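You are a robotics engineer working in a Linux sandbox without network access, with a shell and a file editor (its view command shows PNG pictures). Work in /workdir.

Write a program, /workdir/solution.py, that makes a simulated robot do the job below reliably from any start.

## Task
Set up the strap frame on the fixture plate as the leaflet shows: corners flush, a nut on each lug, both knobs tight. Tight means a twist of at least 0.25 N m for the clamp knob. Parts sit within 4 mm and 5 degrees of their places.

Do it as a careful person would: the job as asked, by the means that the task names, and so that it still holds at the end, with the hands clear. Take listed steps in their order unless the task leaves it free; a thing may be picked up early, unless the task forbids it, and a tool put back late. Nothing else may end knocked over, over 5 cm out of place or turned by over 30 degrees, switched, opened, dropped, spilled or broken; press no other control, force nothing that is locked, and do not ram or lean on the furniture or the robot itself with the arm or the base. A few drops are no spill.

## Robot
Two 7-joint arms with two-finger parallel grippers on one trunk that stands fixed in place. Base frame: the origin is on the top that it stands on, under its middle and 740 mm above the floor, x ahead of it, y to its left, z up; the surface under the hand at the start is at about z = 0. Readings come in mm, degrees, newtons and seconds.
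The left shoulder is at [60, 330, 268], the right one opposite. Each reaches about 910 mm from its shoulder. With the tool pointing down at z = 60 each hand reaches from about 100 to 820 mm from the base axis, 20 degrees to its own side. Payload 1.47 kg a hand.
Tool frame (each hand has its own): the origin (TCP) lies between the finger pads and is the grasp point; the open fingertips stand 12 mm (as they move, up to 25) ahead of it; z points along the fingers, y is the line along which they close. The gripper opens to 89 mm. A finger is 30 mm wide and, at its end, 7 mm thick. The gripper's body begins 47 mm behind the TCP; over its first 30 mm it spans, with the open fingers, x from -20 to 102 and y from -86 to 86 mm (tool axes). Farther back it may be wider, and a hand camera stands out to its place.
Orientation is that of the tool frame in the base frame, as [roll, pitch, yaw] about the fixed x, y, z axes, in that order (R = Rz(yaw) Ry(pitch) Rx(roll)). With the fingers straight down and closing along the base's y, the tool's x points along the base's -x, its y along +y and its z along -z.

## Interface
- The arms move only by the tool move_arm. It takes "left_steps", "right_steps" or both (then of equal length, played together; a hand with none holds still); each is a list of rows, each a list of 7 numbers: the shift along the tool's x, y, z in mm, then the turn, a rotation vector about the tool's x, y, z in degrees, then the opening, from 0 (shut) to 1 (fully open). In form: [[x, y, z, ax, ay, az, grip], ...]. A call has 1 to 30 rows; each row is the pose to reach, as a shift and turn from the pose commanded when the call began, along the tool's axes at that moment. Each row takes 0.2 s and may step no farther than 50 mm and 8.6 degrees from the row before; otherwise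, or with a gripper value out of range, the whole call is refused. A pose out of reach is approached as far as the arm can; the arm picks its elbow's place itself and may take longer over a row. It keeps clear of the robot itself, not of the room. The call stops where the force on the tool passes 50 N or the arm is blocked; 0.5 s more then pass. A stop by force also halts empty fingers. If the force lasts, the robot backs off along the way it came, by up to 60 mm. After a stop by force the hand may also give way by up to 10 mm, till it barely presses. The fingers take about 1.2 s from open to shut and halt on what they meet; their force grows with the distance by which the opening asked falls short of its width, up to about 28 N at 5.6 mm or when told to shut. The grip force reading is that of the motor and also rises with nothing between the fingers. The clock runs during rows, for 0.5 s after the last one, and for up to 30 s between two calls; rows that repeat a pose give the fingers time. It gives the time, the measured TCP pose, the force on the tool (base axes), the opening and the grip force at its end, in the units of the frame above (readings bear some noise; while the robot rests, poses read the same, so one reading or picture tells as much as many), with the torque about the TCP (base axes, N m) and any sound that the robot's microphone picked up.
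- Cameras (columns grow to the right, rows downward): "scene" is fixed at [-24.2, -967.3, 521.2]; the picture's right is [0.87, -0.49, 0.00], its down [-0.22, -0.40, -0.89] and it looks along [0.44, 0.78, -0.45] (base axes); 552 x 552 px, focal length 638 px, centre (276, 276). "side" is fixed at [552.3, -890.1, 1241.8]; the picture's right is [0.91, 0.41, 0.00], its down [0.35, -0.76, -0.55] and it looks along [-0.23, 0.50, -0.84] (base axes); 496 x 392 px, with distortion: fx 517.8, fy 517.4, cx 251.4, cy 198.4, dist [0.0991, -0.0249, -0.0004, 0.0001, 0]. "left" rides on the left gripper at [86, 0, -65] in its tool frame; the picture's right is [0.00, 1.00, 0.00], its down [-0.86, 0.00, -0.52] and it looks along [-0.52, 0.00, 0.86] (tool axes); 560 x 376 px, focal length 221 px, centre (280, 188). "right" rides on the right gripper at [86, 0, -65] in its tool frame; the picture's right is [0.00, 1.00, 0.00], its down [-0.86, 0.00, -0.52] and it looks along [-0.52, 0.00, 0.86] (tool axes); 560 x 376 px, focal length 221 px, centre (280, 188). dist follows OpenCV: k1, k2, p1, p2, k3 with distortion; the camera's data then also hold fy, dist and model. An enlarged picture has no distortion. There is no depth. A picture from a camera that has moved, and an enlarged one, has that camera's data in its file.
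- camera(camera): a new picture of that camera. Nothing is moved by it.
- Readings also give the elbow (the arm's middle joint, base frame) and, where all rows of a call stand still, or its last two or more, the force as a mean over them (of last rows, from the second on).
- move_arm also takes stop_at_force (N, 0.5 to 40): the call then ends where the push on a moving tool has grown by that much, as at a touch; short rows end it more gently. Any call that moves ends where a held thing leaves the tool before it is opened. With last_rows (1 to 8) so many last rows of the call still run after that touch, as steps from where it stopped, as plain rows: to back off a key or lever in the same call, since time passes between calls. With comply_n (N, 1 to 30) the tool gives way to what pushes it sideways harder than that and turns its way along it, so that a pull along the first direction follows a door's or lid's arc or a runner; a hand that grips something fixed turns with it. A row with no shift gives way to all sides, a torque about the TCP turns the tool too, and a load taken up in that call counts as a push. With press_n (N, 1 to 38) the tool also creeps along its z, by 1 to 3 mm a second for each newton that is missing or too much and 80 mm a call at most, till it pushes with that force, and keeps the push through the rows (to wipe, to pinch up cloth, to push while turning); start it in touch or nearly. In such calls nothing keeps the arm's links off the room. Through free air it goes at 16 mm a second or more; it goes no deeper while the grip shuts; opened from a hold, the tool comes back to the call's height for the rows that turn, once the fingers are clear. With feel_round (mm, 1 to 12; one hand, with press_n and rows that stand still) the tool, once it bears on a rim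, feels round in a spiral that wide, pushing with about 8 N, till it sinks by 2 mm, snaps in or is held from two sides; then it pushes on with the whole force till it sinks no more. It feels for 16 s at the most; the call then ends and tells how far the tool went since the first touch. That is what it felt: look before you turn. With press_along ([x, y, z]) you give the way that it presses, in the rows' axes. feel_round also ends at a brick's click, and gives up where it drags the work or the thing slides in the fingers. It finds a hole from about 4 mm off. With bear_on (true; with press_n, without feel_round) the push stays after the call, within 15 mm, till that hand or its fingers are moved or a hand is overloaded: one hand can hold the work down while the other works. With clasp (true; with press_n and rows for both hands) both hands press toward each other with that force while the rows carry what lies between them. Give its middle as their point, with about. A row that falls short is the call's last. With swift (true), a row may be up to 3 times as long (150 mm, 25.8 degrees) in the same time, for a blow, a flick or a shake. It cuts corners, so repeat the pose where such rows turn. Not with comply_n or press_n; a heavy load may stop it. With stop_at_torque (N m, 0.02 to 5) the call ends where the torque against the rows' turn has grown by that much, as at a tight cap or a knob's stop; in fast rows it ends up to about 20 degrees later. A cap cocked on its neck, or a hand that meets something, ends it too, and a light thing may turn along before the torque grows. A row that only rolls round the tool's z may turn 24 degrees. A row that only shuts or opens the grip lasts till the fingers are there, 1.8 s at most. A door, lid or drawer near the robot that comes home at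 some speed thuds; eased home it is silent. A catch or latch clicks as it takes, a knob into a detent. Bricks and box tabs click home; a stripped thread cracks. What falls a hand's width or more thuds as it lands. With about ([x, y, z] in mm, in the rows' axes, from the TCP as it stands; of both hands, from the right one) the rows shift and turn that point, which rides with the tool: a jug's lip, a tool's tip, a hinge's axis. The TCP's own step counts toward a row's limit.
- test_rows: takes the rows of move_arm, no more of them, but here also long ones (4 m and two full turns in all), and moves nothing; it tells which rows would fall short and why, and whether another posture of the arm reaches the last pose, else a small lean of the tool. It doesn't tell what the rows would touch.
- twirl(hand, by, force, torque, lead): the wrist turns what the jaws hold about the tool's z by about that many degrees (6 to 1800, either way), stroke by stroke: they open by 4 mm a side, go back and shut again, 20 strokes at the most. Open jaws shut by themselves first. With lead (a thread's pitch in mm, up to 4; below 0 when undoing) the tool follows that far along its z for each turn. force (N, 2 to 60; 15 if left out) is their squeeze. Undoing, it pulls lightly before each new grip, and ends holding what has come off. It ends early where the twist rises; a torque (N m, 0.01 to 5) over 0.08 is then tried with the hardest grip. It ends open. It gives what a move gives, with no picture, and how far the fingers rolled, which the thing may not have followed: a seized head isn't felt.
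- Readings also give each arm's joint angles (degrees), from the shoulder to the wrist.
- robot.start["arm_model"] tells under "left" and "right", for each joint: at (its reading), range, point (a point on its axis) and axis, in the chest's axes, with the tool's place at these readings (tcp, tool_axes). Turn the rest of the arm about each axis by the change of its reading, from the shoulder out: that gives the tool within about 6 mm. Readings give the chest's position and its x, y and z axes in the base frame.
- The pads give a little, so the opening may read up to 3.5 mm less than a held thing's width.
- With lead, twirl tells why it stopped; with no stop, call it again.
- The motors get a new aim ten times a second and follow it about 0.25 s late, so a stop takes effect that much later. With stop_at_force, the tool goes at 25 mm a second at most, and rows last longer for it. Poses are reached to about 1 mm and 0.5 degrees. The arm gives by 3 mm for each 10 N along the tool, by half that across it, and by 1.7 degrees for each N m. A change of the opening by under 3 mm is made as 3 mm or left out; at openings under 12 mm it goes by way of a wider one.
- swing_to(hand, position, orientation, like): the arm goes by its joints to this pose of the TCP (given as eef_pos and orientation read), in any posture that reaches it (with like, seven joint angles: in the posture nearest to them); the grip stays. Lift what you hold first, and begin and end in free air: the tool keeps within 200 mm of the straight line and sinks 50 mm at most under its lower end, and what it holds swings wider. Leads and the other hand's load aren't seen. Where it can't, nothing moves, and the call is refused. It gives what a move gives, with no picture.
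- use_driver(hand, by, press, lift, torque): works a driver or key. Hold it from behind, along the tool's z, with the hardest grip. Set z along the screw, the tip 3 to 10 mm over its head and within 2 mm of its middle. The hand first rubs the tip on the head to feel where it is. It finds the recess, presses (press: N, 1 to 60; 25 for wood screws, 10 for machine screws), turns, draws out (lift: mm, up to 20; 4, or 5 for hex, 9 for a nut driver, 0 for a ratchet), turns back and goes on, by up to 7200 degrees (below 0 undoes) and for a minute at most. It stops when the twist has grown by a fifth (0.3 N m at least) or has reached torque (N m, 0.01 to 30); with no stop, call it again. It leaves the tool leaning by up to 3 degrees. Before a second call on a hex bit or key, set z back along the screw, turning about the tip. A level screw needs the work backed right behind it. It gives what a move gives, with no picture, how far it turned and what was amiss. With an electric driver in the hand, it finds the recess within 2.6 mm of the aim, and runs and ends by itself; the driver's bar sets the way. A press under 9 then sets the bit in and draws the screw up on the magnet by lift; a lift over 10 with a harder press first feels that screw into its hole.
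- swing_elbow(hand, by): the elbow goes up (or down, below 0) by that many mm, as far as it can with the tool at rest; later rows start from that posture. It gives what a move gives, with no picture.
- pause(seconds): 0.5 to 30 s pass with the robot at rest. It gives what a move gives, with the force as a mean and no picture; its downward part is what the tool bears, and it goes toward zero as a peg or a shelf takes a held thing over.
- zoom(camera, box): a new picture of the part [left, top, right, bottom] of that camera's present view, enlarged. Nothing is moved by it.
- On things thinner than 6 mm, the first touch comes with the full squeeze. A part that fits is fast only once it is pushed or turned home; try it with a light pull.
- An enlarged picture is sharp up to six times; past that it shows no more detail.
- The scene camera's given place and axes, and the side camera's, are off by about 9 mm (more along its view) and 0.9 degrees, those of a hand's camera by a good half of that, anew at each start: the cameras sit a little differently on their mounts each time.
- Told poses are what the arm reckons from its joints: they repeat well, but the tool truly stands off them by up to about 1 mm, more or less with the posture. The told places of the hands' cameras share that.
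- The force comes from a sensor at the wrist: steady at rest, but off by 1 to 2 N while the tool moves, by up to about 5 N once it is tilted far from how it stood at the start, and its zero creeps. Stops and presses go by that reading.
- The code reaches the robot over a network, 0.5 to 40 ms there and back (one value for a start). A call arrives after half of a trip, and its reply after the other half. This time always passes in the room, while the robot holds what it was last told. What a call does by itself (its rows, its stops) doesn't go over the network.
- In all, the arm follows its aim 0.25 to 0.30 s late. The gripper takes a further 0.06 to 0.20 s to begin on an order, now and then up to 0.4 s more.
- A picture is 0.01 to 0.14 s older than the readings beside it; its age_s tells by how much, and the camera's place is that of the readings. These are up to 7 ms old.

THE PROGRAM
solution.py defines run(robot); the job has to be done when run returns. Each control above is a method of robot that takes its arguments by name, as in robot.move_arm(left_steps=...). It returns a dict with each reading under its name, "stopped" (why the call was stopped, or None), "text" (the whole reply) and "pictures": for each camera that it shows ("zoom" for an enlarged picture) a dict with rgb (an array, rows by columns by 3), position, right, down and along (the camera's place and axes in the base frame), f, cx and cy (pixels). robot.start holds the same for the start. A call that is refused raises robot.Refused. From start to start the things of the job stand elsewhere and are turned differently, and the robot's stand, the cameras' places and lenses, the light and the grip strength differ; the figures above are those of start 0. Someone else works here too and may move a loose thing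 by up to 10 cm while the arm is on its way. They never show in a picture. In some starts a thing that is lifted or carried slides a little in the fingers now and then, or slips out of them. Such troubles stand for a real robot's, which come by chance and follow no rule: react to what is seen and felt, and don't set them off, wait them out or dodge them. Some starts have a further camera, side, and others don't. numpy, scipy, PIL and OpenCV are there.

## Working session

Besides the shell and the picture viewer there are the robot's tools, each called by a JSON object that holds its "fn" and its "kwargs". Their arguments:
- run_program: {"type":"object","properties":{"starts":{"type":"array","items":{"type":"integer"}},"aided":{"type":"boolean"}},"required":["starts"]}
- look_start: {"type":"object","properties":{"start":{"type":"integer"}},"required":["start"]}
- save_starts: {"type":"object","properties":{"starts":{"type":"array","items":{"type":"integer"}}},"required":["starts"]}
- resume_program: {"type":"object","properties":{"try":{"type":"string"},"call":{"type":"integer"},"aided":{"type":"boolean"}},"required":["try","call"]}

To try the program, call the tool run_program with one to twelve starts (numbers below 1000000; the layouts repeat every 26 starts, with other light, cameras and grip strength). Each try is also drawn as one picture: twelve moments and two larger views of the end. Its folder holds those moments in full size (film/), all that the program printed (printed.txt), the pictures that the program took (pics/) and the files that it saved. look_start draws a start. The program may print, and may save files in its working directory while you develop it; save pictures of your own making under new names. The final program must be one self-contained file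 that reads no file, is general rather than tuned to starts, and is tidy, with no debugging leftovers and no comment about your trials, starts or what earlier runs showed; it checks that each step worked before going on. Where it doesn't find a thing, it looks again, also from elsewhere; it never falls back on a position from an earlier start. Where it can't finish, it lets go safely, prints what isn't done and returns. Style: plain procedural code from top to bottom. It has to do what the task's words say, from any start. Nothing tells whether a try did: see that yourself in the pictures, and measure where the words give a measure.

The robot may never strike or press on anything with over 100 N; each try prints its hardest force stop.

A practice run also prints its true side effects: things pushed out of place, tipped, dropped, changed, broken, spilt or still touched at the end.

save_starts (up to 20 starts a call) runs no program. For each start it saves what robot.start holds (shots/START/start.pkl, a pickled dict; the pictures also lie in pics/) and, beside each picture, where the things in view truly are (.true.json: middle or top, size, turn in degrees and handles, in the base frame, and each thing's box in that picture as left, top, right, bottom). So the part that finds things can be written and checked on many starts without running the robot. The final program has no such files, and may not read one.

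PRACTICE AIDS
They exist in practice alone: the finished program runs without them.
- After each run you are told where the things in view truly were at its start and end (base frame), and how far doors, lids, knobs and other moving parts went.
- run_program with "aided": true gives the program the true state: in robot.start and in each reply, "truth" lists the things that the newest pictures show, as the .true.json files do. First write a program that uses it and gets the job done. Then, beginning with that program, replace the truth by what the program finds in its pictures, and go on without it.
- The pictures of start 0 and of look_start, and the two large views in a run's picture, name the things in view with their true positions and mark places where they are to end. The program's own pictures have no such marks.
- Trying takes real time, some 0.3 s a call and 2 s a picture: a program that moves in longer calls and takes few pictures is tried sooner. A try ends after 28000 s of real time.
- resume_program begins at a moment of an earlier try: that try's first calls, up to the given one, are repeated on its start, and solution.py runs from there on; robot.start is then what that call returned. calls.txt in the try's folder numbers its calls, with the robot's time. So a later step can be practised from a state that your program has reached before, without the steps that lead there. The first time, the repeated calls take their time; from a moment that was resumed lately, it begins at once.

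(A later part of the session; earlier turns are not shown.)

```bash
cd /workdir && cat dev/p4_job.py
```

```text
# ---------------------------------------------------------------- taking stock

def loose(kind):
    return [thing for thing in job.things if thing['kind'] == kind and 'place' not in thing]


def all_but(*left_out):
    return [thing for thing in job.things if not any(thing is other for other in left_out)]


def get_ready(robot):
    job.__dict__.update(robot=robot, reading=dict(robot.start), held=None, out=set(SIDES), refused=[], bare=None,
                        camera_fix={hand: np.eye(4) for hand in SIDES}, opening=dict.fromkeys(SIDES, 0),
                        table_tint={}, plate={}, lens={}, things=[dict(kind='stand', pose=flat(0, 0))])
    job.aim = {hand: tool(hand) for hand in SIDES}
    for hand in SIDES:
        view = view_of(hand, robot.start['pictures'][hand])
        job.lens[hand] = dict(f=view['f'], centre=view['centre'], size=view['size'],
                              mount=inv(tool(hand)) @ view['told'])
        job.things.append(dict(kind='column', pose=flat(*shoulder(hand)[:2])))
    for hand in SIDES:
        move(hand, raised(job.aim[hand], max(1, 330 - job.aim[hand][2, 3])))


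def find_plate():
    for hand, eye, yaw in (('left', (330, 20, 480), 0), ('right', (330, -150, 480), -20),
                           ('left', (400, 250, 480), 180), ('right', (400, -250, 480), 180)):
        use(hand)
        if look_from(hand, eye, yaw, 25):
            view = wide_view(hand)
            learn_table_tint(view)
            plate = spot_plate(view)
            if plate is not None:
                job.things[:0] = [dict(kind=kind, pose=plate) for kind in ('plate', 'plate fittings')]
                return
    raise Trouble('the fixture plate is not to be seen')


def first_survey():
    """Calibrates both cameras on the plate and finds what stands on the bench."""
    views = []
    for hand in sorted(SIDES, key=lambda hand: hand not in job.out):
        plate = job.things[0]['pose']
        far = look_over_side(hand)
        if not far:
            raise Trouble(f'the {hand} camera cannot be brought over the bench')
        learn_table_tint(far[0])
        if not views:
            job.things += find_leaflet(far, plate, job.things)
        job.plate[hand] = calibrate(look_round(hand, plate[:3, 3], 215, wide_view) + far, plate)
        job.things[0]['pose'] = job.things[1]['pose'] = np.mean(list(job.plate.values()), axis=0)
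        views += far
    job.things = [thing for thing in job.things if thing['kind'] != 'leaflet']
    job.things += find_leaflet(views, job.things[0]['pose'], job.things)
    for kind in ('rack', 'rail'):
        job.things += find(views, kind, 1, job.things, BENCH)
    take_stock(views)


def take_stock(views):
    """Finds all parts that are not fitted yet."""
    parts = [kind for kind in LOOKS if kind in GRIPS]
    job.things = [thing for thing in job.things if 'place' in thing or thing['kind'] not in parts + ['clutter']]
    for kind in parts:
        count = sum(step[0] == kind for step in PLAN) - sum(thing['kind'] == kind for thing in job.things)
        if count:
            job.things += find(views, kind, count, job.things, BENCH)
    job.things += find_clutter(views, job.things)
    xs, ys = (np.arange(low, high, 5.0) for low, high in BENCH)
    job.bare = np.nan_to_num(from_above(views, 'table', xs, ys, 0)).max(0) > 0.5


def survey(aside):
    hands = sorted(SIDES, key=lambda hand: hand not in job.out)
    take_stock([view for hand in hands for view in look_over_side(hand, aside)])


def nearest_hand(point):
    return min(SIDES, key=lambda hand: abs(norm((point - shoulder(hand))[:2]) - 380) - 80 * (hand in job.out))


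def look_for(thing, reach):
    """Looks round a thing's last place, and drops it from the list if it is not within reach of there."""
    point = np.array((*middle_of(thing)[:2], 10))
    job.things = all_but(thing)
    views = look_round(nearest_hand(point), point, 200 + 0.6 * reach, panorama)
    if views:
        region = np.add.outer(point[:2], np.array((-1, 1)) * (reach + SHAPES[thing['kind']]['radius']))
        found = find(views, thing['kind'], 1, job.things, region)
        best = max(found + [examine(views, thing['kind'], thing['pose'], job.things)], key=lambda one: one['sure'])
        if best['sure'] > 0.4 and not overlaps(best, job.things):
            job.things.append(dict(best, checked=True, failures=thing.get('failures', 0)))


def choose(kind):
    """The easiest loose part of a kind. Doubtful ones get a closer look, missing ones a new survey."""
    for aside in (35, -35, 0, None):
        for _ in range(6):
            if not loose(kind):
                break
            thing = max(loose(kind), key=lambda thing: min(thing['sure'], 0.6) + 0.01 * thing['sure']
                        - lean(thing['pose']) / 500 - 0.2 * thing.get('failures', 0))
            if thing['sure'] > 0 and (thing.get('checked') or thing['sure'] > 0.5 and lean(thing['pose']) < 1):
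                return thing
            look_for(thing, 40 if thing['sure'] else 170)
        if aside is not None:
            survey(aside)
    raise Trouble(f'no {kind} is to be found')


# ---------------------------------------------------------------- planning a grip

# For each kind: the turn from its y to the line on which the fingers close, its width there, the height of
# the point that they take, how far that point may lie off the middle, and how far the tips reach past it.
GRIPS = {
    'stop pin': (0, 25, 28, 0, (11, 7, 4)),
    'locating pin': (0, 8, 32, 0, (10, 6, 2.5)),
    'long tube': (0, 25, 12.5, 66, (7, 2)),
    'short tube': (0, 25, 12.5, 15, (7, 2)),
    'lug': (90, 58, 3, 0, (2,)),
    'nut': (0, 17, 4.5, 0, (3.2, 1.5)),
    'bar': (0, 22, 5, 36, (3.6, 1.5)),
    'washer': (0, 28, 2.3, 0, (5, 1.6)),
    'knob': (0, 39, 20, 0, (9, 4)),
}


def grips(kind):
    """Tool poses in a kind's own frame, each with its cost, the best first."""
    yaw, width, height, off, depths = GRIPS[kind]
    found = []
    for tilt in (0, 12, -12, 24, -24, 34, -34, 45, -45, 55, 65):
        for along in {off * k / 3 for k in range(-3, 4)}:
            for depth in depths:
                for shift in (0, 5, -5, 9, -9):
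                    T = flat(along, 0, height) @ pose(axes=hand_axes(yaw, tilt))
                    cost = abs(tilt) / 12 + abs(along) / 18 + 1.5 * (1 - depth / depths[0]) + abs(shift) / 8
                    found.append((cost, T @ flat(-shift, 0, depth - finger_reach(width))))
    return sorted(found, key=lambda grip: grip[0])


def twins(kind, T):
    """The poses in which a kind looks the same as in T."""
    period = LOOKS[kind][1][0][1]
    if period == 1 and lean(T) % 180 > 5:
        T = T @ flat(0, 0, 0, heading(T[2, :2]))
    return [T @ flat(0, 0, 0, yaw) for yaw in range(0, 360, max(period, 15))]


def roomy(poses, grip, width, points):
    """Of a thing's poses, those at which the hand has room: (cost, pose, opening of the fingers)."""
    found = []
    for T in poses:
        at = T @ grip
        if abs(at[2, 1]) < 0.3 and at[2, 2] < -0.35:
            for cost, gap in ((0, 7), (0.6, 3.5)):
                fingers = np.array(finger_boxes(width, width + 2 * gap))
                fingers[:2, 1, 2] -= 1
                for P in (at, raised(at, 12), raised(at, 30), raised(at, 50), overhead(at)):
                    finger_room = clearance(P, fingers, points)
                    body_room = clearance(P, BODY_BOXES, points) if finger_room >= 1.5 else 0
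                    if body_room < 5:
                        break
                    cost += 0.5 / finger_room + 2 * (1 / body_room - 1 / 30)
                else:
                    found.append((cost, T, width + 2 * gap))
                    break
    return found


def reachable(hand, options, grip):
    """The best of these options that the arm can come down to, with the arm's strain added to its cost."""
    options = [option for option in options if not any(
        who == hand and np.less(apart(option[1] @ grip, P), (12, 10)).all() for who, P in job.refused)]
    if not options:
        return None
    poses = [T @ grip for _, T, _ in options]
    above, room_above = postures(hand, [overhead(P) for P in poses])
    below, room = postures(hand, poses, above)
    room = np.minimum(room, room_above)
    stretch = ramp(norm(poses[0][:2, 3] - shoulder(hand)[:2]), 450, 750)
    strain = ramp(room, 25, 5) + stretch + np.abs(above[:, 6]) / 900 + np.abs(below[:, [2, 4]]).sum(1) / 120
    costs = np.where(room > 3, strain + [option[0] for option in options], np.inf)
    return (costs.min(), *options[costs.argmin()][1:]) if np.isfinite(costs.min()) else None


def around(points, place, reach=330):
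    return points[norm(points[:, :2] - place[:2], axis=1) < reach]


def plan_move(thing, goals, candidates):
    """The best hand and grip to take a thing and set it at one of the goal poses. None if there is none."""
    kind, points, best = thing['kind'], obstacles(thing), None
    width, starts = GRIPS[kind][1], twins(kind, thing['pose'])
    here, there = around(points, middle_of(thing)), around(points, goals[0][:3, 3])
    for cost, grip in candidates:
        if best and cost > best['cost'] - 1.5:
            break
        picks = roomy(starts, grip, width, here)
        places = picks and roomy(goals, grip, width, there)
        for hand in SIDES:
            pick = places and reachable(hand, picks, grip)
            place = pick and reachable(hand, places, grip)
            if place:
                total = cost + pick[0] + place[0] + 0.2 * (hand not in job.out)
                if not best or total < best['cost']:
                    best = dict(cost=total, hand=hand, grip=grip, start=pick[1], opening=pick[2],
                                goal=place[1], release=place[2])
    return best


def free_spots(thing, hands=()):
    """Bare places on the bench, handy for the arm nearest to a thing and for the hands named, the best first."""
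    xs, ys = (np.arange(low, high, 5.0) for low, high in BENCH)
    room = 5 * cv2.distanceTransform((job.bare & (relief(all_but(thing), xs, ys) == 0)).astype(np.uint8),
                                     cv2.DIST_L2, 5)
    x, y, _ = middle_of(thing)
    worth = np.minimum(room, SHAPES[thing['kind']]['radius'] + 50) - 0.05 * np.hypot(xs[:, None] - x, ys - y)
    for hand in {nearest_hand(middle_of(thing)), *hands}:
        reach = np.hypot(xs[:, None] - shoulder(hand)[0], ys - shoulder(hand)[1])
        worth -= 0.5 * np.abs(reach - np.clip(reach, 300, 560))
    worth = np.where(room < 35, -np.inf, worth).astype(np.float32)
    for _ in range(5):
        i, j = np.unravel_index(worth.argmax(), worth.shape)
        if np.isfinite(worth[i, j]):
            yield xs[i], ys[j]
        cv2.circle(worth, (int(j), int(i)), 16, -np.inf, -1)


def rests_at(thing, spot, way):
    """The poses in which a thing can lie at a spot, clear of all else."""
    corners, points = SHAPES[thing['kind']]['corners'], around(obstacles(thing), spot)
    bounds = [(corners.min(0), corners.max(0))]
    poses = [flat(*spot, 0, yaw) @ way[0] for yaw in range(0, 360, 15)]
    return [T for T in poses if clearance(raised(T, 30), bounds, points + (0, 0, 30)) > 18]


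def plan_set_down(thing, hands):
    """A way to set a thing on the bench where it is easier to take: upright, or at least nearer to that."""
    for way in LOOKS[thing['kind']][1]:
        if lean(way[0]) < max(1, lean(thing['pose']) - 30):
            for spot in free_spots(thing, hands):
                goals = rests_at(thing, spot, way)
                plan = goals and plan_move(thing, goals, grips(thing['kind']))
                if plan:
                    return plan
    return None


# ---------------------------------------------------------------- taking and setting down

def come_over(hand, T):
    """Brings a hand into free air over a pose, and makes sure that it can go down to it."""
    use(hand)
    rise(hand)
    if not (travel(hand, overhead(T))
            and 'short' not in job.robot.test_rows(**rows_through(hand, [raised(T, 50), T]))['text']):
        job.refused.append((hand, T))
        raise Trouble(f'the {hand} arm does not reach there')


def sight(hand, thing, spread):
    """Corrects a lying thing's pose from a new picture."""
    view = close_view(hand, thing, 6 + spread)
    sway = min(15, 70 * spread / SHAPES[thing['kind']]['radius'])
    T, share = fit([view], thing['kind'], thing['pose'], (spread, spread, 0, 0, 0, sway), all_but(thing))
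    if share < 0.3 or colour_share([view], dict(thing, pose=T), all_but(thing)) < 0.15:
        thing['sure'] = 0
        raise Trouble(f"the {thing['kind']} is not where it was")
    correction = T @ inv(thing['pose'])
    thing['pose'] = T
    return correction


def take(thing, plan):
    """Grips a thing as planned and lifts it."""
    hand, kind, start = plan['hand'], thing['kind'], plan['start']
    round_ = LOOKS[kind][1][0][1] == 1 and lean(start) < 5
    come_over(hand, start @ plan['grip'])
    set_grip(hand, max(plan['opening'], 45))
    for spread in (5, 2):
        moved = sight(hand, thing, spread) @ start
        start = pose(moved[:3, 3], (start if round_ else moved)[:3, :3])
        if spread > 2:
            top = apply(start, SHAPES[kind]['corners'])[:, 2].max()
            at = start @ plan['grip']
            move(hand, raised(at, np.clip(top + 38 - at[2, 3], 25, 70)))
    at = start @ plan['grip']
    job.opening[hand] = plan['opening']
    move(hand, raised(at, job.aim[hand][2, 3] - at[2, 3]), raised(at, job.aim[hand][2, 3] - at[2, 3]))
    feel(hand, at, 4)
    if tool(hand)[2, 3] - at[2, 3] > 2.5:
        thing['sure'] = 0
        raise Trouble(f'the fingers met something on their way down to the {kind}')
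    grasp(hand, thing, start, plan['opening'])
    rise(hand)


def grasp(hand, thing, T, opening):
    """Shuts the fingers on a thing that lies at T."""
    kind, width = thing['kind'], GRIPS[thing['kind']][1]
    set_grip(hand, 0)
    if not -4.5 < job.reading[hand + '_grip_width'] - width < 3:
        set_grip(hand, opening)
        thing['sure'] = 0
        raise Trouble(f'the fingers did not close on the {kind}')
    thing.update(in_hand=squared(inv(tool(hand)) @ T, kind), width=width)
    job.held = thing


def squared(in_hand, kind):
    """A thing's pose in the hand once the pads have centred it and turned it flat to them."""
    yaw, _, height = GRIPS[kind][:3]
    line = in_hand[:3, :3] @ turn((0, 0, yaw))[:, 1]
    T = in_hand.copy()
    T[:3, :3] = turn(np.degrees(np.cross(line, (0, np.sign(line[1]), 0)))) @ T[:3, :3]
    T[:3, 3] += apply(in_hand, (0, 0, height)) * (1, 0, 1) - apply(T, (0, 0, height))
    return T


def check_hold(hand):
    """Looks at how the load sits in the fingers."""
    thing, at = job.held, tool(hand)
    kind, others, view = thing['kind'], all_but(thing), close_view(hand, thing, 12)
    T, share = fit([view], kind, thing['pose'], (2.5, 1.5, 1, 0.5, 0.5, 0.5), others, at[:3, :3])
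    sway = min(12, 400 / SHAPES[kind]['radius'])
    slid, better = fit([view], kind, T, (6, 0.5, 7, 0.3, sway, 0.3), others, at[:3, :3], 5)
    if better > share + 0.12:
        T = slid
    thing.update(pose=T, in_hand=inv(at) @ T)


def let_go(hand, opening):
    thing, job.held = job.held, None
    set_grip(hand, opening)
    rise(hand)
    return thing


def set_down(plan):
    """Sets the load on the bench."""
    hand, thing = plan['hand'], job.held
    come_over(hand, plan['goal'] @ inv(thing['in_hand']))
    check_hold(hand)
    at = plan['goal'] @ inv(thing['in_hand'])
    move(hand, raised(at, 50), raised(at, 10), step=25)
    feel(hand, raised(at, -4), 3)
    thing.update(pose=raised(thing['pose'], (plan['goal'] - thing['pose'])[2, 3]), sure=0.4, checked=False)
    let_go(hand, plan['release'])


# ---------------------------------------------------------------- fitting the parts

# How far over its seat a part meets what guides it.
LEAD_IN = {'stop pin': 12, 'locating pin': 14, 'long tube': 30, 'short tube': 25, 'lug': PIN_TOP,
           'nut': PIN_TOP - 6, 'bar': STUD_TOP - 25, 'washer': STUD_TOP - 35, 'knob': STUD_TOP - 40}

# For parts that go down between others: the shifts, lengthwise and outward, at which to try to pass them.
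SIDESTEPS = {'long tube': ((0, -2), (0, -4), (0, -6)),
             'short tube': ((0, 0), (1.5, 0), (-1.5, 0), (3, 0), (-3, 0)),
             'lug': ((0, 1.2), (0, 2.4), (0, 0), (2, 1.5), (-2, 1.5))}
TIGHT = 0.4


def plate_here(hand):
    """The plate's pose as this hand sees it from where it is; that takes out the arm's own error."""
    T, share = fit([wide_view(hand)], 'plate', job.plate[hand], (2, 2, 1.5, 0.3, 0.3, 0.4), job.things[1:], rounds=2)
    return T if share > 0.4 else job.plate[hand]


def over(hand, T):
    return tool(hand)[2, 3] - T[2, 3]


def lower(hand, T, force):
    """Straight down to the height of a pose. Tells whether the hand got that far."""
    feel(hand, raised(job.aim[hand], T[2, 3] - job.aim[hand][2, 3]), force)
    return over(hand, T) < 4


def seat(hand, place):
    """Lowers the load into its place on the plate."""
    thing, kind = job.held, job.held['kind']
    lead, outward = LEAD_IN[kind], np.sign(place[:3, 1] @ place[:3, 3])
    come_over(hand, raised(job.plate[hand] @ place, lead) @ inv(thing['in_hand']))
    goal = plate_here(hand) @ place
    check_hold(hand)
    move(hand, raised(goal, lead + 22) @ inv(thing['in_hand']), step=25)
    for along, aside in SIDESTEPS.get(kind, [(0, 0)] * 3):
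        check_hold(hand)
        at, beside = (goal @ flat(along, outward * shift) @ inv(thing['in_hand']) for shift in (0, aside))
        feel(hand, raised(beside, lead + 4), 6)
        centre_on(hand, beside)
        if kind == 'knob':
            lower(hand, at, 6)
            return
        if kind in SIDESTEPS:
            pause_at = raised(at, 9 if kind == 'lug' else 2)
            if lower(hand, pause_at, 7):
                centre_on(hand, at)
                lower(hand, raised(at, -2), 10)
        elif not lower(hand, raised(at, -2), 10):
            move(hand, job.aim[hand], press_n=14, feel_round=4, press_along=(-job.aim[hand][2, :3]).tolist())
        if over(hand, at) < 2.5:
            return
        move(hand, raised(job.aim[hand], lead + 12 - over(hand, at)), step=10)
    raise Trouble(f'the {kind} does not go into its place')


def screw_down(hand, lowest):
    """Runs the knob in the fingers down its stud. Tells whether it has become tight."""
    for _ in range(5):
        reply = call('twirl', hand=hand, by=1800, force=25, torque=TIGHT, lead=1.5)
        job.aim[hand] = tool(hand)
        if reply['stopped'] or tool(hand)[2, 3] < lowest:
            break
    return 'rose to the torque' in str(reply['stopped'])


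def inspect(hand, thing, place):
    """Sets a part's pose to where a picture shows it, at or near its place. Gives that place's own pose."""
    kind, goal = thing['kind'], plate_here(hand) @ place
    thing['pose'], period = goal, LOOKS[kind][1][0][1]
    view, sway = close_view(hand, thing, 10), min(10, 300 / SHAPES[kind]['radius'])
    spread = (3, 3, 0, 0, 0, sway) if 'tube' in kind else (0.7, 0.7, 5, 0, 0, sway)
    T, share = max((fit([view], kind, goal @ flat(0, 0, 0, yaw), spread, all_but(thing))
                    for yaw in ((0, 20, -20) if period == 60 else (0,))), key=lambda found: found[1])
    if share < 0.35:
        thing['sure'] = 0
        raise Trouble(f'the {kind} is not to be seen in its place')
    thing['pose'] = pose(T[:3, 3], goal[:3, :3]) if kind == 'knob' or period == 1 else T
    return goal


def fit_held(plan, place):
    """Seats the load, lets go and looks; a part that is not quite home is taken again and brought there."""
    hand, thing, kind = plan['hand'], job.held, job.held['kind']
    seat(hand, place)
    for more in (2, 1, 0):
        job.held = None
        tight = kind != 'knob' or screw_down(hand, (job.plate[hand] @ place @ plan['grip'])[2, 3] - 4)
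        left_at = tool(hand)
        let_go(hand, plan['release'])
        goal = inspect(hand, thing, place)
        distance, angle = apart(thing['pose'], goal)
        if tight and distance < (1.3 if more and 'tube' in kind else 3) and angle < (2 if more else 3.5):
            thing.update(place=place, pose=job.things[0]['pose'] @ place)
            return
        if more:
            home = goal @ inv(thing['pose']) @ left_at
            move(hand, raised(left_at, 50), step=25)
            feel(hand, raised(left_at, 0.5), 4)
            centre_on(hand, left_at)
            grasp(hand, thing, thing['pose'], plan['release'])
            if kind != 'knob':
                feel(hand, raised(home, 1), 8)
                centre_on(hand, home)
                lower(hand, raised(home, -1), 8)
    thing['sure'] = 0
    raise Trouble(f'the {kind} does not sit in its place')


def try_part(kind, place):
    """One go at a step: it fits the part, or sets it or a neighbour where it is easier to take."""
    thing = choose(kind)
    direct = [(cost, grip) for cost, grip in grips(kind)
              if -grip[2, 2] > 0.8 and (kind != 'knob' or norm(grip[:2, 3]) < 0.1 and -grip[2, 2] > 0.999)]
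    goals = twins(kind, job.things[0]['pose'] @ place)
    plan = plan_move(thing, goals, direct)
    if plan:
        take(thing, plan)
        fit_held(plan, inv(job.things[0]['pose']) @ plan['goal'])
        return True
    neighbours = [other for other in near(thing, job.things, 25) if other['kind'] in GRIPS and 'place' not in other]
    hands = sorted(SIDES, key=lambda hand: (reachable(hand, [(0, T, 0) for T in goals], direct[0][1]) or [9])[0])
    for mover in [thing] + sorted(neighbours, key=lambda other: -depth_in(other, skin_points(thing)).max()):
        plan = plan_set_down(mover, hands[:1] * (mover is thing))
        if plan:
            take(mover, plan)
            set_down(plan)
            return False
    thing.update(failures=thing.get('failures', 0) + 1, sure=0.4, checked=False)
    raise Trouble(f'there is no way to grip the {kind}')


def free_hand():
    """Sets down what the hand still holds."""
    thing, (hand,) = job.held, job.out
    rise(hand)
    for spot in free_spots(thing):
        grip = inv(thing['in_hand'])
        ways = [way for way in LOOKS[thing['kind']][1]]
        for way in ways:
            goals = rests_at(thing, spot, way)
            best = reachable(hand, roomy(goals, grip, thing['width'], around(obstacles(thing), spot)), grip)
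            if best:
                return set_down(dict(hand=hand, goal=best[1], release=best[2]))
    feel(hand, raised(job.aim[hand], -job.aim[hand][2, 3]), 3)
    let_go(hand, thing['width'] + 12)['sure'] = 0


def fit_part(kind, place):
    why = 'it was set aside too often'
    for _ in range(12):
        try:
            if job.held:
                free_hand()
            if try_part(kind, place):
                return
        except (Trouble, job.robot.Refused) as trouble:
            why = trouble
            print(f'Trying again: {why}.')
    raise Trouble(why)


def run(robot):
    done = 0
    try:
        get_ready(robot)
        find_plate()
        first_survey()
        for kind, place in PLAN:
            fit_part(kind, place)
            done += 1
        print('The frame is set up.')
    except (Trouble, robot.Refused) as trouble:
        print(f"Stopped: {trouble}. Not fitted: {', '.join(kind for kind, _ in PLAN[done:])}.")
    for hand in job.out:
        park(hand)
```

```bash
cd /workdir && cat dev/debug.py dev/log.sh dev/fits.py dev/t_lib.py dev/t_plan.py dev/t_reach.py dev/exp1.py; ls; ls runs
```

```text
# ======== dev only
import time as _time, pickle as _pickle, os as _os, traceback as _tb
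np.set_printoptions(suppress=True, linewidth=200, precision=1)
_D = dict(n=0, t0=_time.time(), k=0, depth=0)
def say(*a):
    print('%4d %5.0f' % (_D['n'], _time.time() - _D['t0']), *a, file=open('say.txt', 'a'))
def _P(T):
    if T is None: return None
    return '[%.1f %.1f %.1f|y%.1f L%.1f]' % (*T[:3, 3], heading(T[:, 1]) - 90, min(lean(T), 180 - lean(T)))
def _keep(tag, obj):
    _D['k'] += 1
    _os.makedirs('d', exist_ok=True)
    _pickle.dump(obj, open('d/%03d_%s.pkl' % (_D['k'], tag), 'wb'))
    return _D['k']
def _slim(views): return [dict(v, cache={}) for v in views]
def _state(): return {k: v for k, v in job.__dict__.items() if k not in ('robot', 'reading')}
class _Spy:
    def __init__(s, robot): s.r, s.start, s.Refused = robot, robot.start, robot.Refused
    def __getattr__(s, name):
        def f(**kw):
            _D['n'] += 1
            try: r = getattr(s.r, name)(**kw)
            except s.Refused as x:
                say('   REFUSED', name, x); raise
            h = kw.get('hand') or ('left' if 'left_steps' in kw else 'right')
            if name == 'test_rows' and 'short' in r['text']: say('   test_rows', r['text'][:300])
            if name in ('move_arm', 'swing_to', 'twirl'):
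                opt = {k: v for k, v in kw.items() if not k.endswith('steps') and k not in ('hand', 'position', 'orientation', 'like')}
                say('     ', name[:5], h[0], np.array(r[h + '_eef_pos']), 'F', np.array(r[h + '_contact_force']), 'w', r[h + '_grip_width'], r[h + '_grip_force'], 't%.0f' % r['t'], opt or '', r['stopped'] or '',
                    np.round(np.array(r[h + '_joint angles']) - kw['like']) if 'like' in kw and np.abs(np.array(r[h + '_joint angles']) - kw['like']).max() > 12 else '')
                if name == 'twirl' or 'feel_round' in kw: say('   TEXT', [l for l in r['text'].split('\n') if not l.startswith(('left_', 'right_', 'chest', 't:'))], r[h + '_moment'], r[h + '_joint angles'])
            return r
        return f
def _wrap(name, after=None, before=None):
    f = globals()[name]
    def g(*a, **kw):
        if before: before(*a, **kw)
        r = f(*a, **kw)
        if after: after(r, *a, **kw)
        return r
    globals()[name] = g
def _fit_after(r, views, kind, T, spread, others=(), axes=np.eye(3), rounds=4):
    import sys
    who = sys._getframe(2).f_code.co_name
    if sys._getframe(3).f_code.co_name != 'find' and who in ('sight', 'check_hold', 'plate_here', 'inspect', '<genexpr>', 'verify'):
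        m = SHAPES[kind]['middle']
        k = _keep(who, dict(views=_slim(views), kind=kind, T0=T, T=r[0], spread=spread, others=[o for o in others if o['kind'] != 'clutter'], axes=axes, share=r[1], tint=job.table_tint))
        say('   fit', k, who, kind, 'share %.2f' % r[1], 'd', axes.T @ (apply(r[0], m) - apply(T, m)), axes.T @ rotvec_of(r[0][:3, :3] @ T[:3, :3].T))
_wrap('fit', _fit_after)
_wrap('calibrate', lambda r, v, p: say('calibrate', len(v), _P(r), job.camera_fix[v[0]['hand']][:3, 3], _keep('cal', dict(views=_slim(v), plate=p))))
_wrap('take_stock', lambda r, v: say('stock', _keep('stock', dict(views=_slim(v), job=_state(), start={k: x for k, x in job.robot.start.items() if k != 'pictures'})), *['%s %.2f %s;' % (t['kind'], t.get('sure', 1), _P(t['pose'])) for t in job.things if t['kind'] in LOOKS and 'place' not in t], sum(t['kind'] == 'clutter' for t in job.things)))
def _find_after(r, views, kind, count, others, region):
    if region is not BENCH:
        say('find', kind, len(views), ['%.2f %s' % (t['sure'], _P(t['pose'])) for t in r], _keep('find', dict(views=_slim(views), kind=kind, others=others, region=region, found=r, job=_state())))
_wrap('find', _find_after)
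_wrap('plan_move', lambda r, t, g, c: say('plan', t['kind'], _P(t['pose']), '->', _P(g[0]), r and '%s cost %.1f pick %s place %s open %.0f/%.0f' % (r['hand'], r['cost'], _P(r['start'] @ r['grip']), _P(r['goal'] @ r['grip']), r['opening'], r['release'])))
_wrap('fit_part', before=lambda k, p: (say('STEP', k, p[:2, 3], _keep('step', _state()))))
_wrap('travel', lambda r, h, T: r or say('   NO ROUTE', h, _P(T)))
_init = Trouble.__init__
class _Enough(Exception): pass
def _trouble(s, *a):
    say('TROUBLE', *a); _init(s, *a); _D['troubles'] = _D.get('troubles', 0) + 1
    if _D['troubles'] > _MAX_TROUBLES: raise _Enough
Trouble.__init__ = _trouble
def _survey_before(a):
    _D['surveys'] = _D.get('surveys', 0) + 1
    if _D['surveys'] > _MAX_SURVEYS: raise _Enough
_wrap('survey', before=_survey_before)
_MAX_TROUBLES, _MAX_SURVEYS = 5, 1
_wrap('settle', before=lambda h, T, r: say('         err', (tool(h) - T)[:3, 3], '%.1f' % apart(tool(h), T)[1]) if not r['stopped'] else None)
_wrap('inspect', lambda r, h, t, p: say('misfit', t['kind'], (t['pose'] - r)[:3, 3], '%.1f' % apart(t['pose'], r)[1]))
_run = run
def run(robot):
    try: _run(_Spy(robot))
    except _Enough: print('dev limit')
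    except Exception:
        say(_tb.format_exc()); raise
    say('END')
_RES = '/workdir/dev/resume.txt'
if _os.path.exists(_RES):
    import glob as _glob
    _r, _k = open(_RES).read().split()
    def _load(pat): return _pickle.load(open(sorted(_glob.glob(f'/workdir/runs/{_r}/d/{pat}'))[0], 'rb'))
    def get_ready(robot):
        now = dict(robot.start)
        robot.start = dict(_load('*stock*')['start'])
        job.__dict__.update(_load('%03d_step*' % int(_k)), robot=robot, reading=dict(robot.start, **now))
        for hand in SIDES: job.aim[hand] = tool(hand)
        del PLAN[:sum('place' in t for t in job.things)]
    find_plate = first_survey = lambda: None
#!/bin/bash
# log.sh RUN : events only
grep -v -E "^ *[0-9]+ +[0-9]+ {6,}(move_|swing|err)" /workdir/runs/$1/say.txt | cut -c1-${2:-200}
# fits.py RUN k1 k2 ... : draws saved fits
exec(open('/workdir/dev/t_lib.py').read())
ims=[]; ks=sys.argv[2:]; size=300 if len(ks)>8 else 420
for k in ks:
    r,k=(k.split(':') if ':' in k else (sys.argv[1],k)); d=get(r,int(k)); im=crop(d['views'][0],dict(kind=d['kind'],pose=d['T']),d['others'],size=size,pad=1.5 if SHAPES[d['kind']]['radius']<50 else 1.15)
    cv2.putText(im,'%s %.2f'%(k,d['share']),(4,16),0,.55,(255,255,0),1); ims.append(im)
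sheet(ims,5 if len(ks)>8 else 4)
import sys,pickle,time,os,json,glob
exec(''.join(open('/workdir/dev/'+f).read() for f in('p1_shapes.py','p2_vision.py','p3_arm.py','p4_job.py')))
from PIL import Image
np.set_printoptions(suppress=True,linewidth=170,precision=2)
exec('def crop'+open('/workdir/dev/t_off.py').read().split('def crop')[1])
def rundir(r): return sorted(glob.glob(f'/workdir/runs/{r}*'))[-1] if not os.path.isdir(f'/workdir/runs/{r}') else f'/workdir/runs/{r}'
def get(r,k):
    f=sorted(glob.glob(rundir(r)+'/d/'+('%03d_*'%k if isinstance(k,int) else '*'+k+'*')))[0]; d=pickle.load(open(f,'rb'))
    if 'job' in d: job.__dict__.update(d['job'])
    if 'things' in d: job.__dict__.update(d)
    if 'tint' in d: job.table_tint=d['tint']
    if 'start' in d: job.robot=SimpleNamespace(start=d['start'])
    return d
def P_(T): return '[%.1f %.1f %.1f|y%.1f L%.1f]' % (*T[:3, 3], heading(T[:, 1]) - 90, lean(T))
exec(open('/workdir/dev/t_lib.py').read())
get('012','stock'); get('012',27)
thing=loose('stop pin')[0]; kind='stop pin'
points=obstacles(thing); goals=twins(kind, job.things[0]['pose']@PLAN[3][1]); starts=twins(kind,thing['pose'])
here, there = around(points, middle_of(thing)), around(points, goals[0][:3, 3])
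for cost,grip in grips(kind)[:12]:
    t=time.time()
    picks=roomy(starts,grip,25,here); places=roomy(goals,grip,25,there); t1=time.time()
    r=[(reachable(h,picks,grip),reachable(h,places,grip)) for h in SIDES]
    print('%.2f'%cost,P_(grip),len(picks),len(places),min([p[0] for p in picks],default=0).__round__(2),min([p[0] for p in places],default=0).__round__(2),[[x and round(x[0],2) for x in y] for y in r],round(t1-t,1),round(time.time()-t1,1))
exec(open('/workdir/dev/t_lib.py').read())
get('015_start6','stock')
m=job.robot.start['arm_model']['left']; print(np.array(m['range']).T, shoulder('left'), shoulder('right'))
z=np.zeros((1,7)); P,pts,h=chain('left',z); print(pts[0]-shoulder('left'),h[0],P[0,:3,3]-shoulder('left'))
links_clear=lambda h,p: np.ones(len(p),bool)
rng=np.random.default_rng(0); lo,hi=np.array(m['range']).T
for zz in (35,150):
  for r in (120,140,160,180,200,220,240):
    T=pose(shoulder('left')*(1,1,0)+(r,0,zz),hand_axes(180,0))
    a,room=postures('left',[T]); 
    seeds=np.tile((0,-20,0,150,0,40,0.),(200,1))+rng.uniform(-1,1,(200,7))*(90,40,90,30,180,60,100)
    b,rb=postures('left',[T]*200,np.clip(seeds,lo+5,hi-5))
    print(zz,r,a[0].round(),room.round(),'|',(rb>0).sum(),b[rb.argmax()].round(),rb.max().round())
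for r,zz in((375,348),(375,200),(430,250),(430,160)):
    T=pose(shoulder('left')*(1,1,0)+(0,r,zz),hand_axes(-10,0)); a,room=postures('left',[T]); P,pts,h=chain('left',a); print(r,zz,a.round(),(pts[0,[3,5]]-shoulder('left')*(1,1,0)).round().tolist())

def run(robot):
    np.set_printoptions(suppress=True, linewidth=200, precision=0)
    get_ready(robot)
    out = open('say.txt', 'w')
    def say(*a): print(*a, file=out, flush=True)
    def go(hand, T, a):
        try:
            ok = swing(hand, T, a); return ok, np.array(job.reading[hand + '_joint angles'])
        except robot.Refused as x: return 'REFUSED', str(x)[:80]
    def short(hand, poses):
        t = robot.test_rows(**rows_through(hand, poses))['text']; return t[:330].replace('\n', ' ')
    park('left')
    say('park', job.reading['left_joint angles'], job.reading['left_elbow'])
    S = shoulder('left') * (1, 1, 0)
    for pr, pz in ((375, 348), (440, 260)):
        T = pose(S + (0, pr, pz), hand_axes(-10, 0)); say('PARK', pr, go('left', T, postures('left', [T])[0][0]), job.reading['left_elbow'])
        for az, yaw in ((-90, 180), (-50, 130), (-50, 40)):
            u = np.array((np.cos(np.radians(az)), np.sin(np.radians(az)), 0))
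            for r in (260, 220, 190, 160, 130):
                T = pose(S + r * u + (0, 0, 150), hand_axes(yaw, 0))
                res = go('right', T, postures('right', [T])[0][0])
                say(az, yaw, r, res[0])
                if res[0] == 'REFUSED':
                    say('   rows', short('right', [T, raised(T, -110)])); 
                    T = pose(S + 130 * u + (0, 0, 150), hand_axes(yaw, 0)); say('   rows130', short('right', [T])); break
            T = pose(S + 300 * u + (0, 0, 200), hand_axes(yaw, 0)); go('right', T, postures('right', [T])[0][0])
    park('right')
    for az in (-60,):
        u = np.array((np.cos(np.radians(az)), np.sin(np.radians(az)), 0))
        for sg in (1, -1):
            for r in (200, 160, 135, 115):
                T = pose(S + r * u + (0, 0, 150), hand_axes(az + 90 * sg, 0))
                seeds = np.array([[-az + s * 55, -35, -s * 35, 160, s * 150, -50, j7] for s in (1, -1) for j7 in (-120, 0, 120)], float)
                a, room = postures('left', [T] * 6, seeds)
                k = room.argmax()
                say('flip', sg, r, a[k], room, go('left', T, a[k]))
                say('   rows', short('left', [raised(T, -110)]))
                move('left', raised(T, -90)); say('   down', tool('left')[:3, 3] - T[:3, 3], job.reading['left_joint angles'], job.reading['left_elbow'], job.reading['stopped'])
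                move('left', raised(job.aim['left'], 90))
    park('left')
    say('end')
dev
m1.png
m2.png
montage.py
pics
runs
shots
solution.py
start0
002_start0
003_start0
004_start0
005_start0
005_start1
005_start4
006_start0
007_start0
008_start0
009_start0
010_start1
010_start10
010_start11
010_start12
010_start2
010_start3
010_start4
010_start5
010_start6
010_start7
010_start8
010_start9
011_start2
012_start2
013_start1
013_start2
014_start2
015_start0
015_start10
015_start11
015_start12
015_start3
015_start4
015_start5
015_start6
015_start7
015_start8
015_start9
016_start2
```

```bash
cd /workdir && ls runs/014_start2 runs/013_start1 runs/015_start0 start0/pics; cat dev/t_off.py; cat dev/t_data.py; cat dev/t_find.py dev/t_map.py; free -m; nproc
```

```text
runs/013_start1:
calls.txt
d
film
film.png
pics
printed.txt
say.txt
solution.py

runs/014_start2:
calls.txt
d
film
film.png
pics
printed.txt
say.txt
solution.py

runs/015_start0:
calls.txt
d
film
film.png
pics
printed.txt
say.txt
solution.py

start0/pics:
000_left.json
000_left.png
000_right.json
000_right.png
000_scene.json
000_scene.png
000_side.json
000_side.png
import sys,pickle,time,os,json,glob
exec(open('/workdir/dev/p1_shapes.py').read()+open('/workdir/dev/p2_vision.py').read())
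from PIL import Image
np.set_printoptions(suppress=True,linewidth=170,precision=2)
def tool_of(l):
    h=l['hand'];return pose(l['state'][h+'_eef_pos'],Rotation.from_euler('xyz',l['state'][h+'_orientation'],degrees=True).as_matrix())
def vw(l,pic=None): return make_view(pic or l['pic'],l['hand'],tool_of(l),0)
def load(s):
    L=pickle.load(open('/workdir/runs/%s/log.pkl'%('009_start0' if s==0 else f'010_start{s}'),'rb'))
    job.camera_fix=dict(left=np.eye(4),right=np.eye(4)); job.table_tint={}
    c=L[0]['plate']; marks=box((-75,75),(-125,125),(0,)); job.plate={}; job.info={}
    V=[]
    for i,l in enumerate(L):
        if l['tag']=='survey':
            t=[L[i+k]['pic'] for k in(1,2,3,4)]; w=l['pic']['rgb']
            g=[np.clip(t[k]['rgb']*(w[k//2*188:k//2*188+188,k%2*280:k%2*280+280].mean()/t[k]['rgb'].mean()),0,255).astype(np.uint8) for k in range(4)]
            pic=dict(t[0]); pic['rgb']=np.vstack([np.hstack(g[:2]),np.hstack(g[2:])])
            v=vw(l,pic); V.append(v)
            if l['hand'] not in job.table_tint: learn_table_tint(v)
    for h in('left','right'):
        job.plate[h]=calibrate([vw(l) for l in L if l['hand']==h and l['tag']=='cal']+[v for v in V if v['hand']==h],flat(c[0]+4,c[1]-4,18))
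    return L,V

def crop(v,thing,others=(),size=400,draw=True,pad=1.25):
    m=SHAPES[thing['kind']]; c=pixels(v,middle_of(thing)); r=v['f']*m['radius']*pad/apply(inv(v['eye']),middle_of(thing))[2]; k=size/2/r
    M=np.array([[k,0,size/2-k*(c[0]-.5)-.5],[0,k,size/2-k*(c[1]-.5)-.5]]); im=cv2.warpAffine(v['rgb'],M,(size,size),flags=cv2.INTER_CUBIC)
    im=(255*(im/255.)**0.7).astype(np.uint8)
    if draw:
        for p in (outline(v,m,thing['pose'],others)[1]-c)*k+size/2: cv2.circle(im,(int(p[0]),int(p[1])),1,(0,255,0),-1)
    return im
def sheet(ims,cols,name='m1.png'):
    ims=list(ims)+[np.zeros_like(ims[0])]*(-len(ims)%cols)
    Image.fromarray(np.vstack([np.hstack(ims[i:i+cols]) for i in range(0,len(ims),cols)])).save('/workdir/'+name)
import sys,pickle,time; sys.path.insert(0,'/workdir/dev')
from vis import *
import t_cal
np.set_printoptions(suppress=True,linewidth=160,precision=2)
FING=np.array([(254,198),(306,198),(340,280),(445,376),(115,376),(220,280)],float)
def finger_mask(v):
    m=np.zeros(v['rgb'].shape[:2],np.uint8); cv2.fillPoly(m,[((FING-[280,188])/220.6*v['f']+v['centre']).astype(np.int32)],1); v['fingers']=m>0
def load(s):
    L=pickle.load(open('/workdir/runs/%s/log.pkl'%('009_start0' if s==0 else f'010_start{s}'),'rb'))
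    FIX={};info={}
    for h in('left','right'):
        FIX[h],r=t_cal.calib(L,h,8); info[h]=(r.x,np.sqrt((r.fun**2).mean()))
    V=[]
    for i,l in enumerate(L):
        if l['tag']=='survey':
            t=[L[i+k]['pic'] for k in(1,2,3,4)]
            pic=dict(t[0]); pic['rgb']=np.vstack([np.hstack([t[0]['rgb'],t[1]['rgb']]),np.hstack([t[2]['rgb'],t[3]['rgb']])])
            v=make_view(pic,FIX[l['hand']]); finger_mask(v); V.append(v)
    return L,FIX,info,V
def ortho(v,z,x0,x1,y0,y1,res):
    X,Y=np.meshgrid(np.arange(x1,x0,-res),np.arange(y1,y0,-res),indexing='ij')
    uv=pixels(v,np.stack([X,Y,X*0+z],-1)).astype(np.float32)-.5
    im=cv2.remap(v['rgb'],uv,None,cv2.INTER_LINEAR).astype(np.float32)
    ok=cv2.remap((~v['fingers']).astype(np.uint8),uv,None,cv2.INTER_NEAREST)>0
    im[~ok]=np.nan
    return im,np.hypot(X-v['eye'][0,3],Y-v['eye'][1,3])+1e5*~ok
if __name__=='__main__':
    from PIL import Image
    ims=[]
    for s in range(13):
        L,FIX,info,V=load(s); c=L[0]['plate']
        print(s,*[f"{h[0]} {info[h][0][:6]} d={info[h][0][6:9]-c} yaw {info[h][0][9]:.2f} rms {info[h][1]:.2f}" for h in info])
        O=[ortho(v,5,-40,760,c[1]-650,c[1]+650,2.4) for v in V]
        k=np.argmin([o[1] for o in O],0); im=np.take_along_axis(np.array([o[0] for o in O]),k[None,...,None],0)[0]
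        im=np.nan_to_num(im); im=np.clip(im*170/np.median(im),0,255).astype(np.uint8); cv2.putText(im,str(s),(5,25),0,1,(255,0,0),2)
        ims.append(im)
    ims=ims[1:]
    Image.fromarray(np.vstack([np.hstack(ims[i:i+3]) for i in range(0,12,3)])).save('/workdir/m1.png')
exec(open('/workdir/dev/t_off.py').read().split("if __name__")[0])
NAMES={'stop pin':'stop pin','locating pin':'locating pin','long frame tube':'long tube','short frame tube':'short tube','strap lug':'lug','weld nut':'nut','clamp bar':'bar','thick washer':'washer'}
for s in map(int,sys.argv[1:]):
    L,V=load(s); P=flat(*L[0]['plate'])
    t0=time.time()
    things=[dict(kind='plate',pose=P),dict(kind='plate fittings',pose=P),dict(kind='stand',pose=flat(0,0))]+[dict(kind='column',pose=flat(60,y)) for y in(330,-330)]
    f=[l for l in L if l['tag']=='first'][0]; v=vw(f); v['eye']=v['told']; keep=job.table_tint['left']; learn_table_tint(v); T=spot_plate(v); job.table_tint['left']=keep
    print('START',s,None if T is None else norm((inv(P)@T)[:2,3]).round(),end=' '); t1=time.time()
    lf=find_leaflet(V,P,things); things+=lf
    print(len(lf),end=' ')
    for kind in LOOKS:
        n=max(1,sum(k==kind for k,_ in PLAN)); t0=time.time()
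        f=find(V,kind,n,things,BENCH); out=[]
        for t in f[:n]:
            tr=[norm(np.array(u['centre'])-middle_of(t)) for u in L[0]['truth'] if NAMES[u['name']]==kind]
            e=min(tr) if tr else -1
            out.append('%.2f'%t['sure']+(' e%.0f'%e if e>2.5 and not(kind in('bar','washer') and e>30) else '')+(' L%.0f'%lean(t['pose']) if lean(t['pose'])>1 else ''))
        things+=f[:n]
        print(kind[:3],*out,'MISSING' if len(f)<n else '',*['X%.2f'%t['sure'] for t in f[n:]],end='; ')
    c=find_clutter(V,things); print('clutter',len(c),round(time.time()-t1),'s')
    things+=c
    pickle.dump(things,open(f'/tmp/things{s}.pkl','wb'))
exec(open('/workdir/dev/t_off.py').read())
ims=[]
for s in map(int,sys.argv[1:]):
    L,V=load(s); things=pickle.load(open(f'/tmp/things{s}.pkl','rb'))
    xs,ys=(np.arange(a,b,2.) for a,b in BENCH)
    o=sum(mean_seen(from_above(V,k,xs,ys,8))[...,None]*np.array(c) for k,c in dict(table=(90,90,60),red=(255,0,0),blue=(0,0,255),wood=(170,80,0),brass=(60,185,0),black=(200,0,200),steel=(0,200,200)).items())
    o=np.ascontiguousarray(np.clip(o,0,255).astype(np.uint8))
    for t in things:
        p=(apply(t['pose'],SHAPES[t['kind']]['corners'])[:,1::-1]-(ys[0],xs[0]))/2
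        if t['kind']=='clutter': cv2.circle(o,tuple(p.mean(0).astype(int)),1,(0,0,0),-1)
        else: cv2.polylines(o,[cv2.convexHull(p.astype(np.int32))],True,(255,255,255),1)
    ims.append(o[::-1,::-1])
sheet(ims,2)
               total        used        free      shared  buff/cache   available
Mem:            3984         343        3607          13         259        3641
Swap:              0           0           0
2
```

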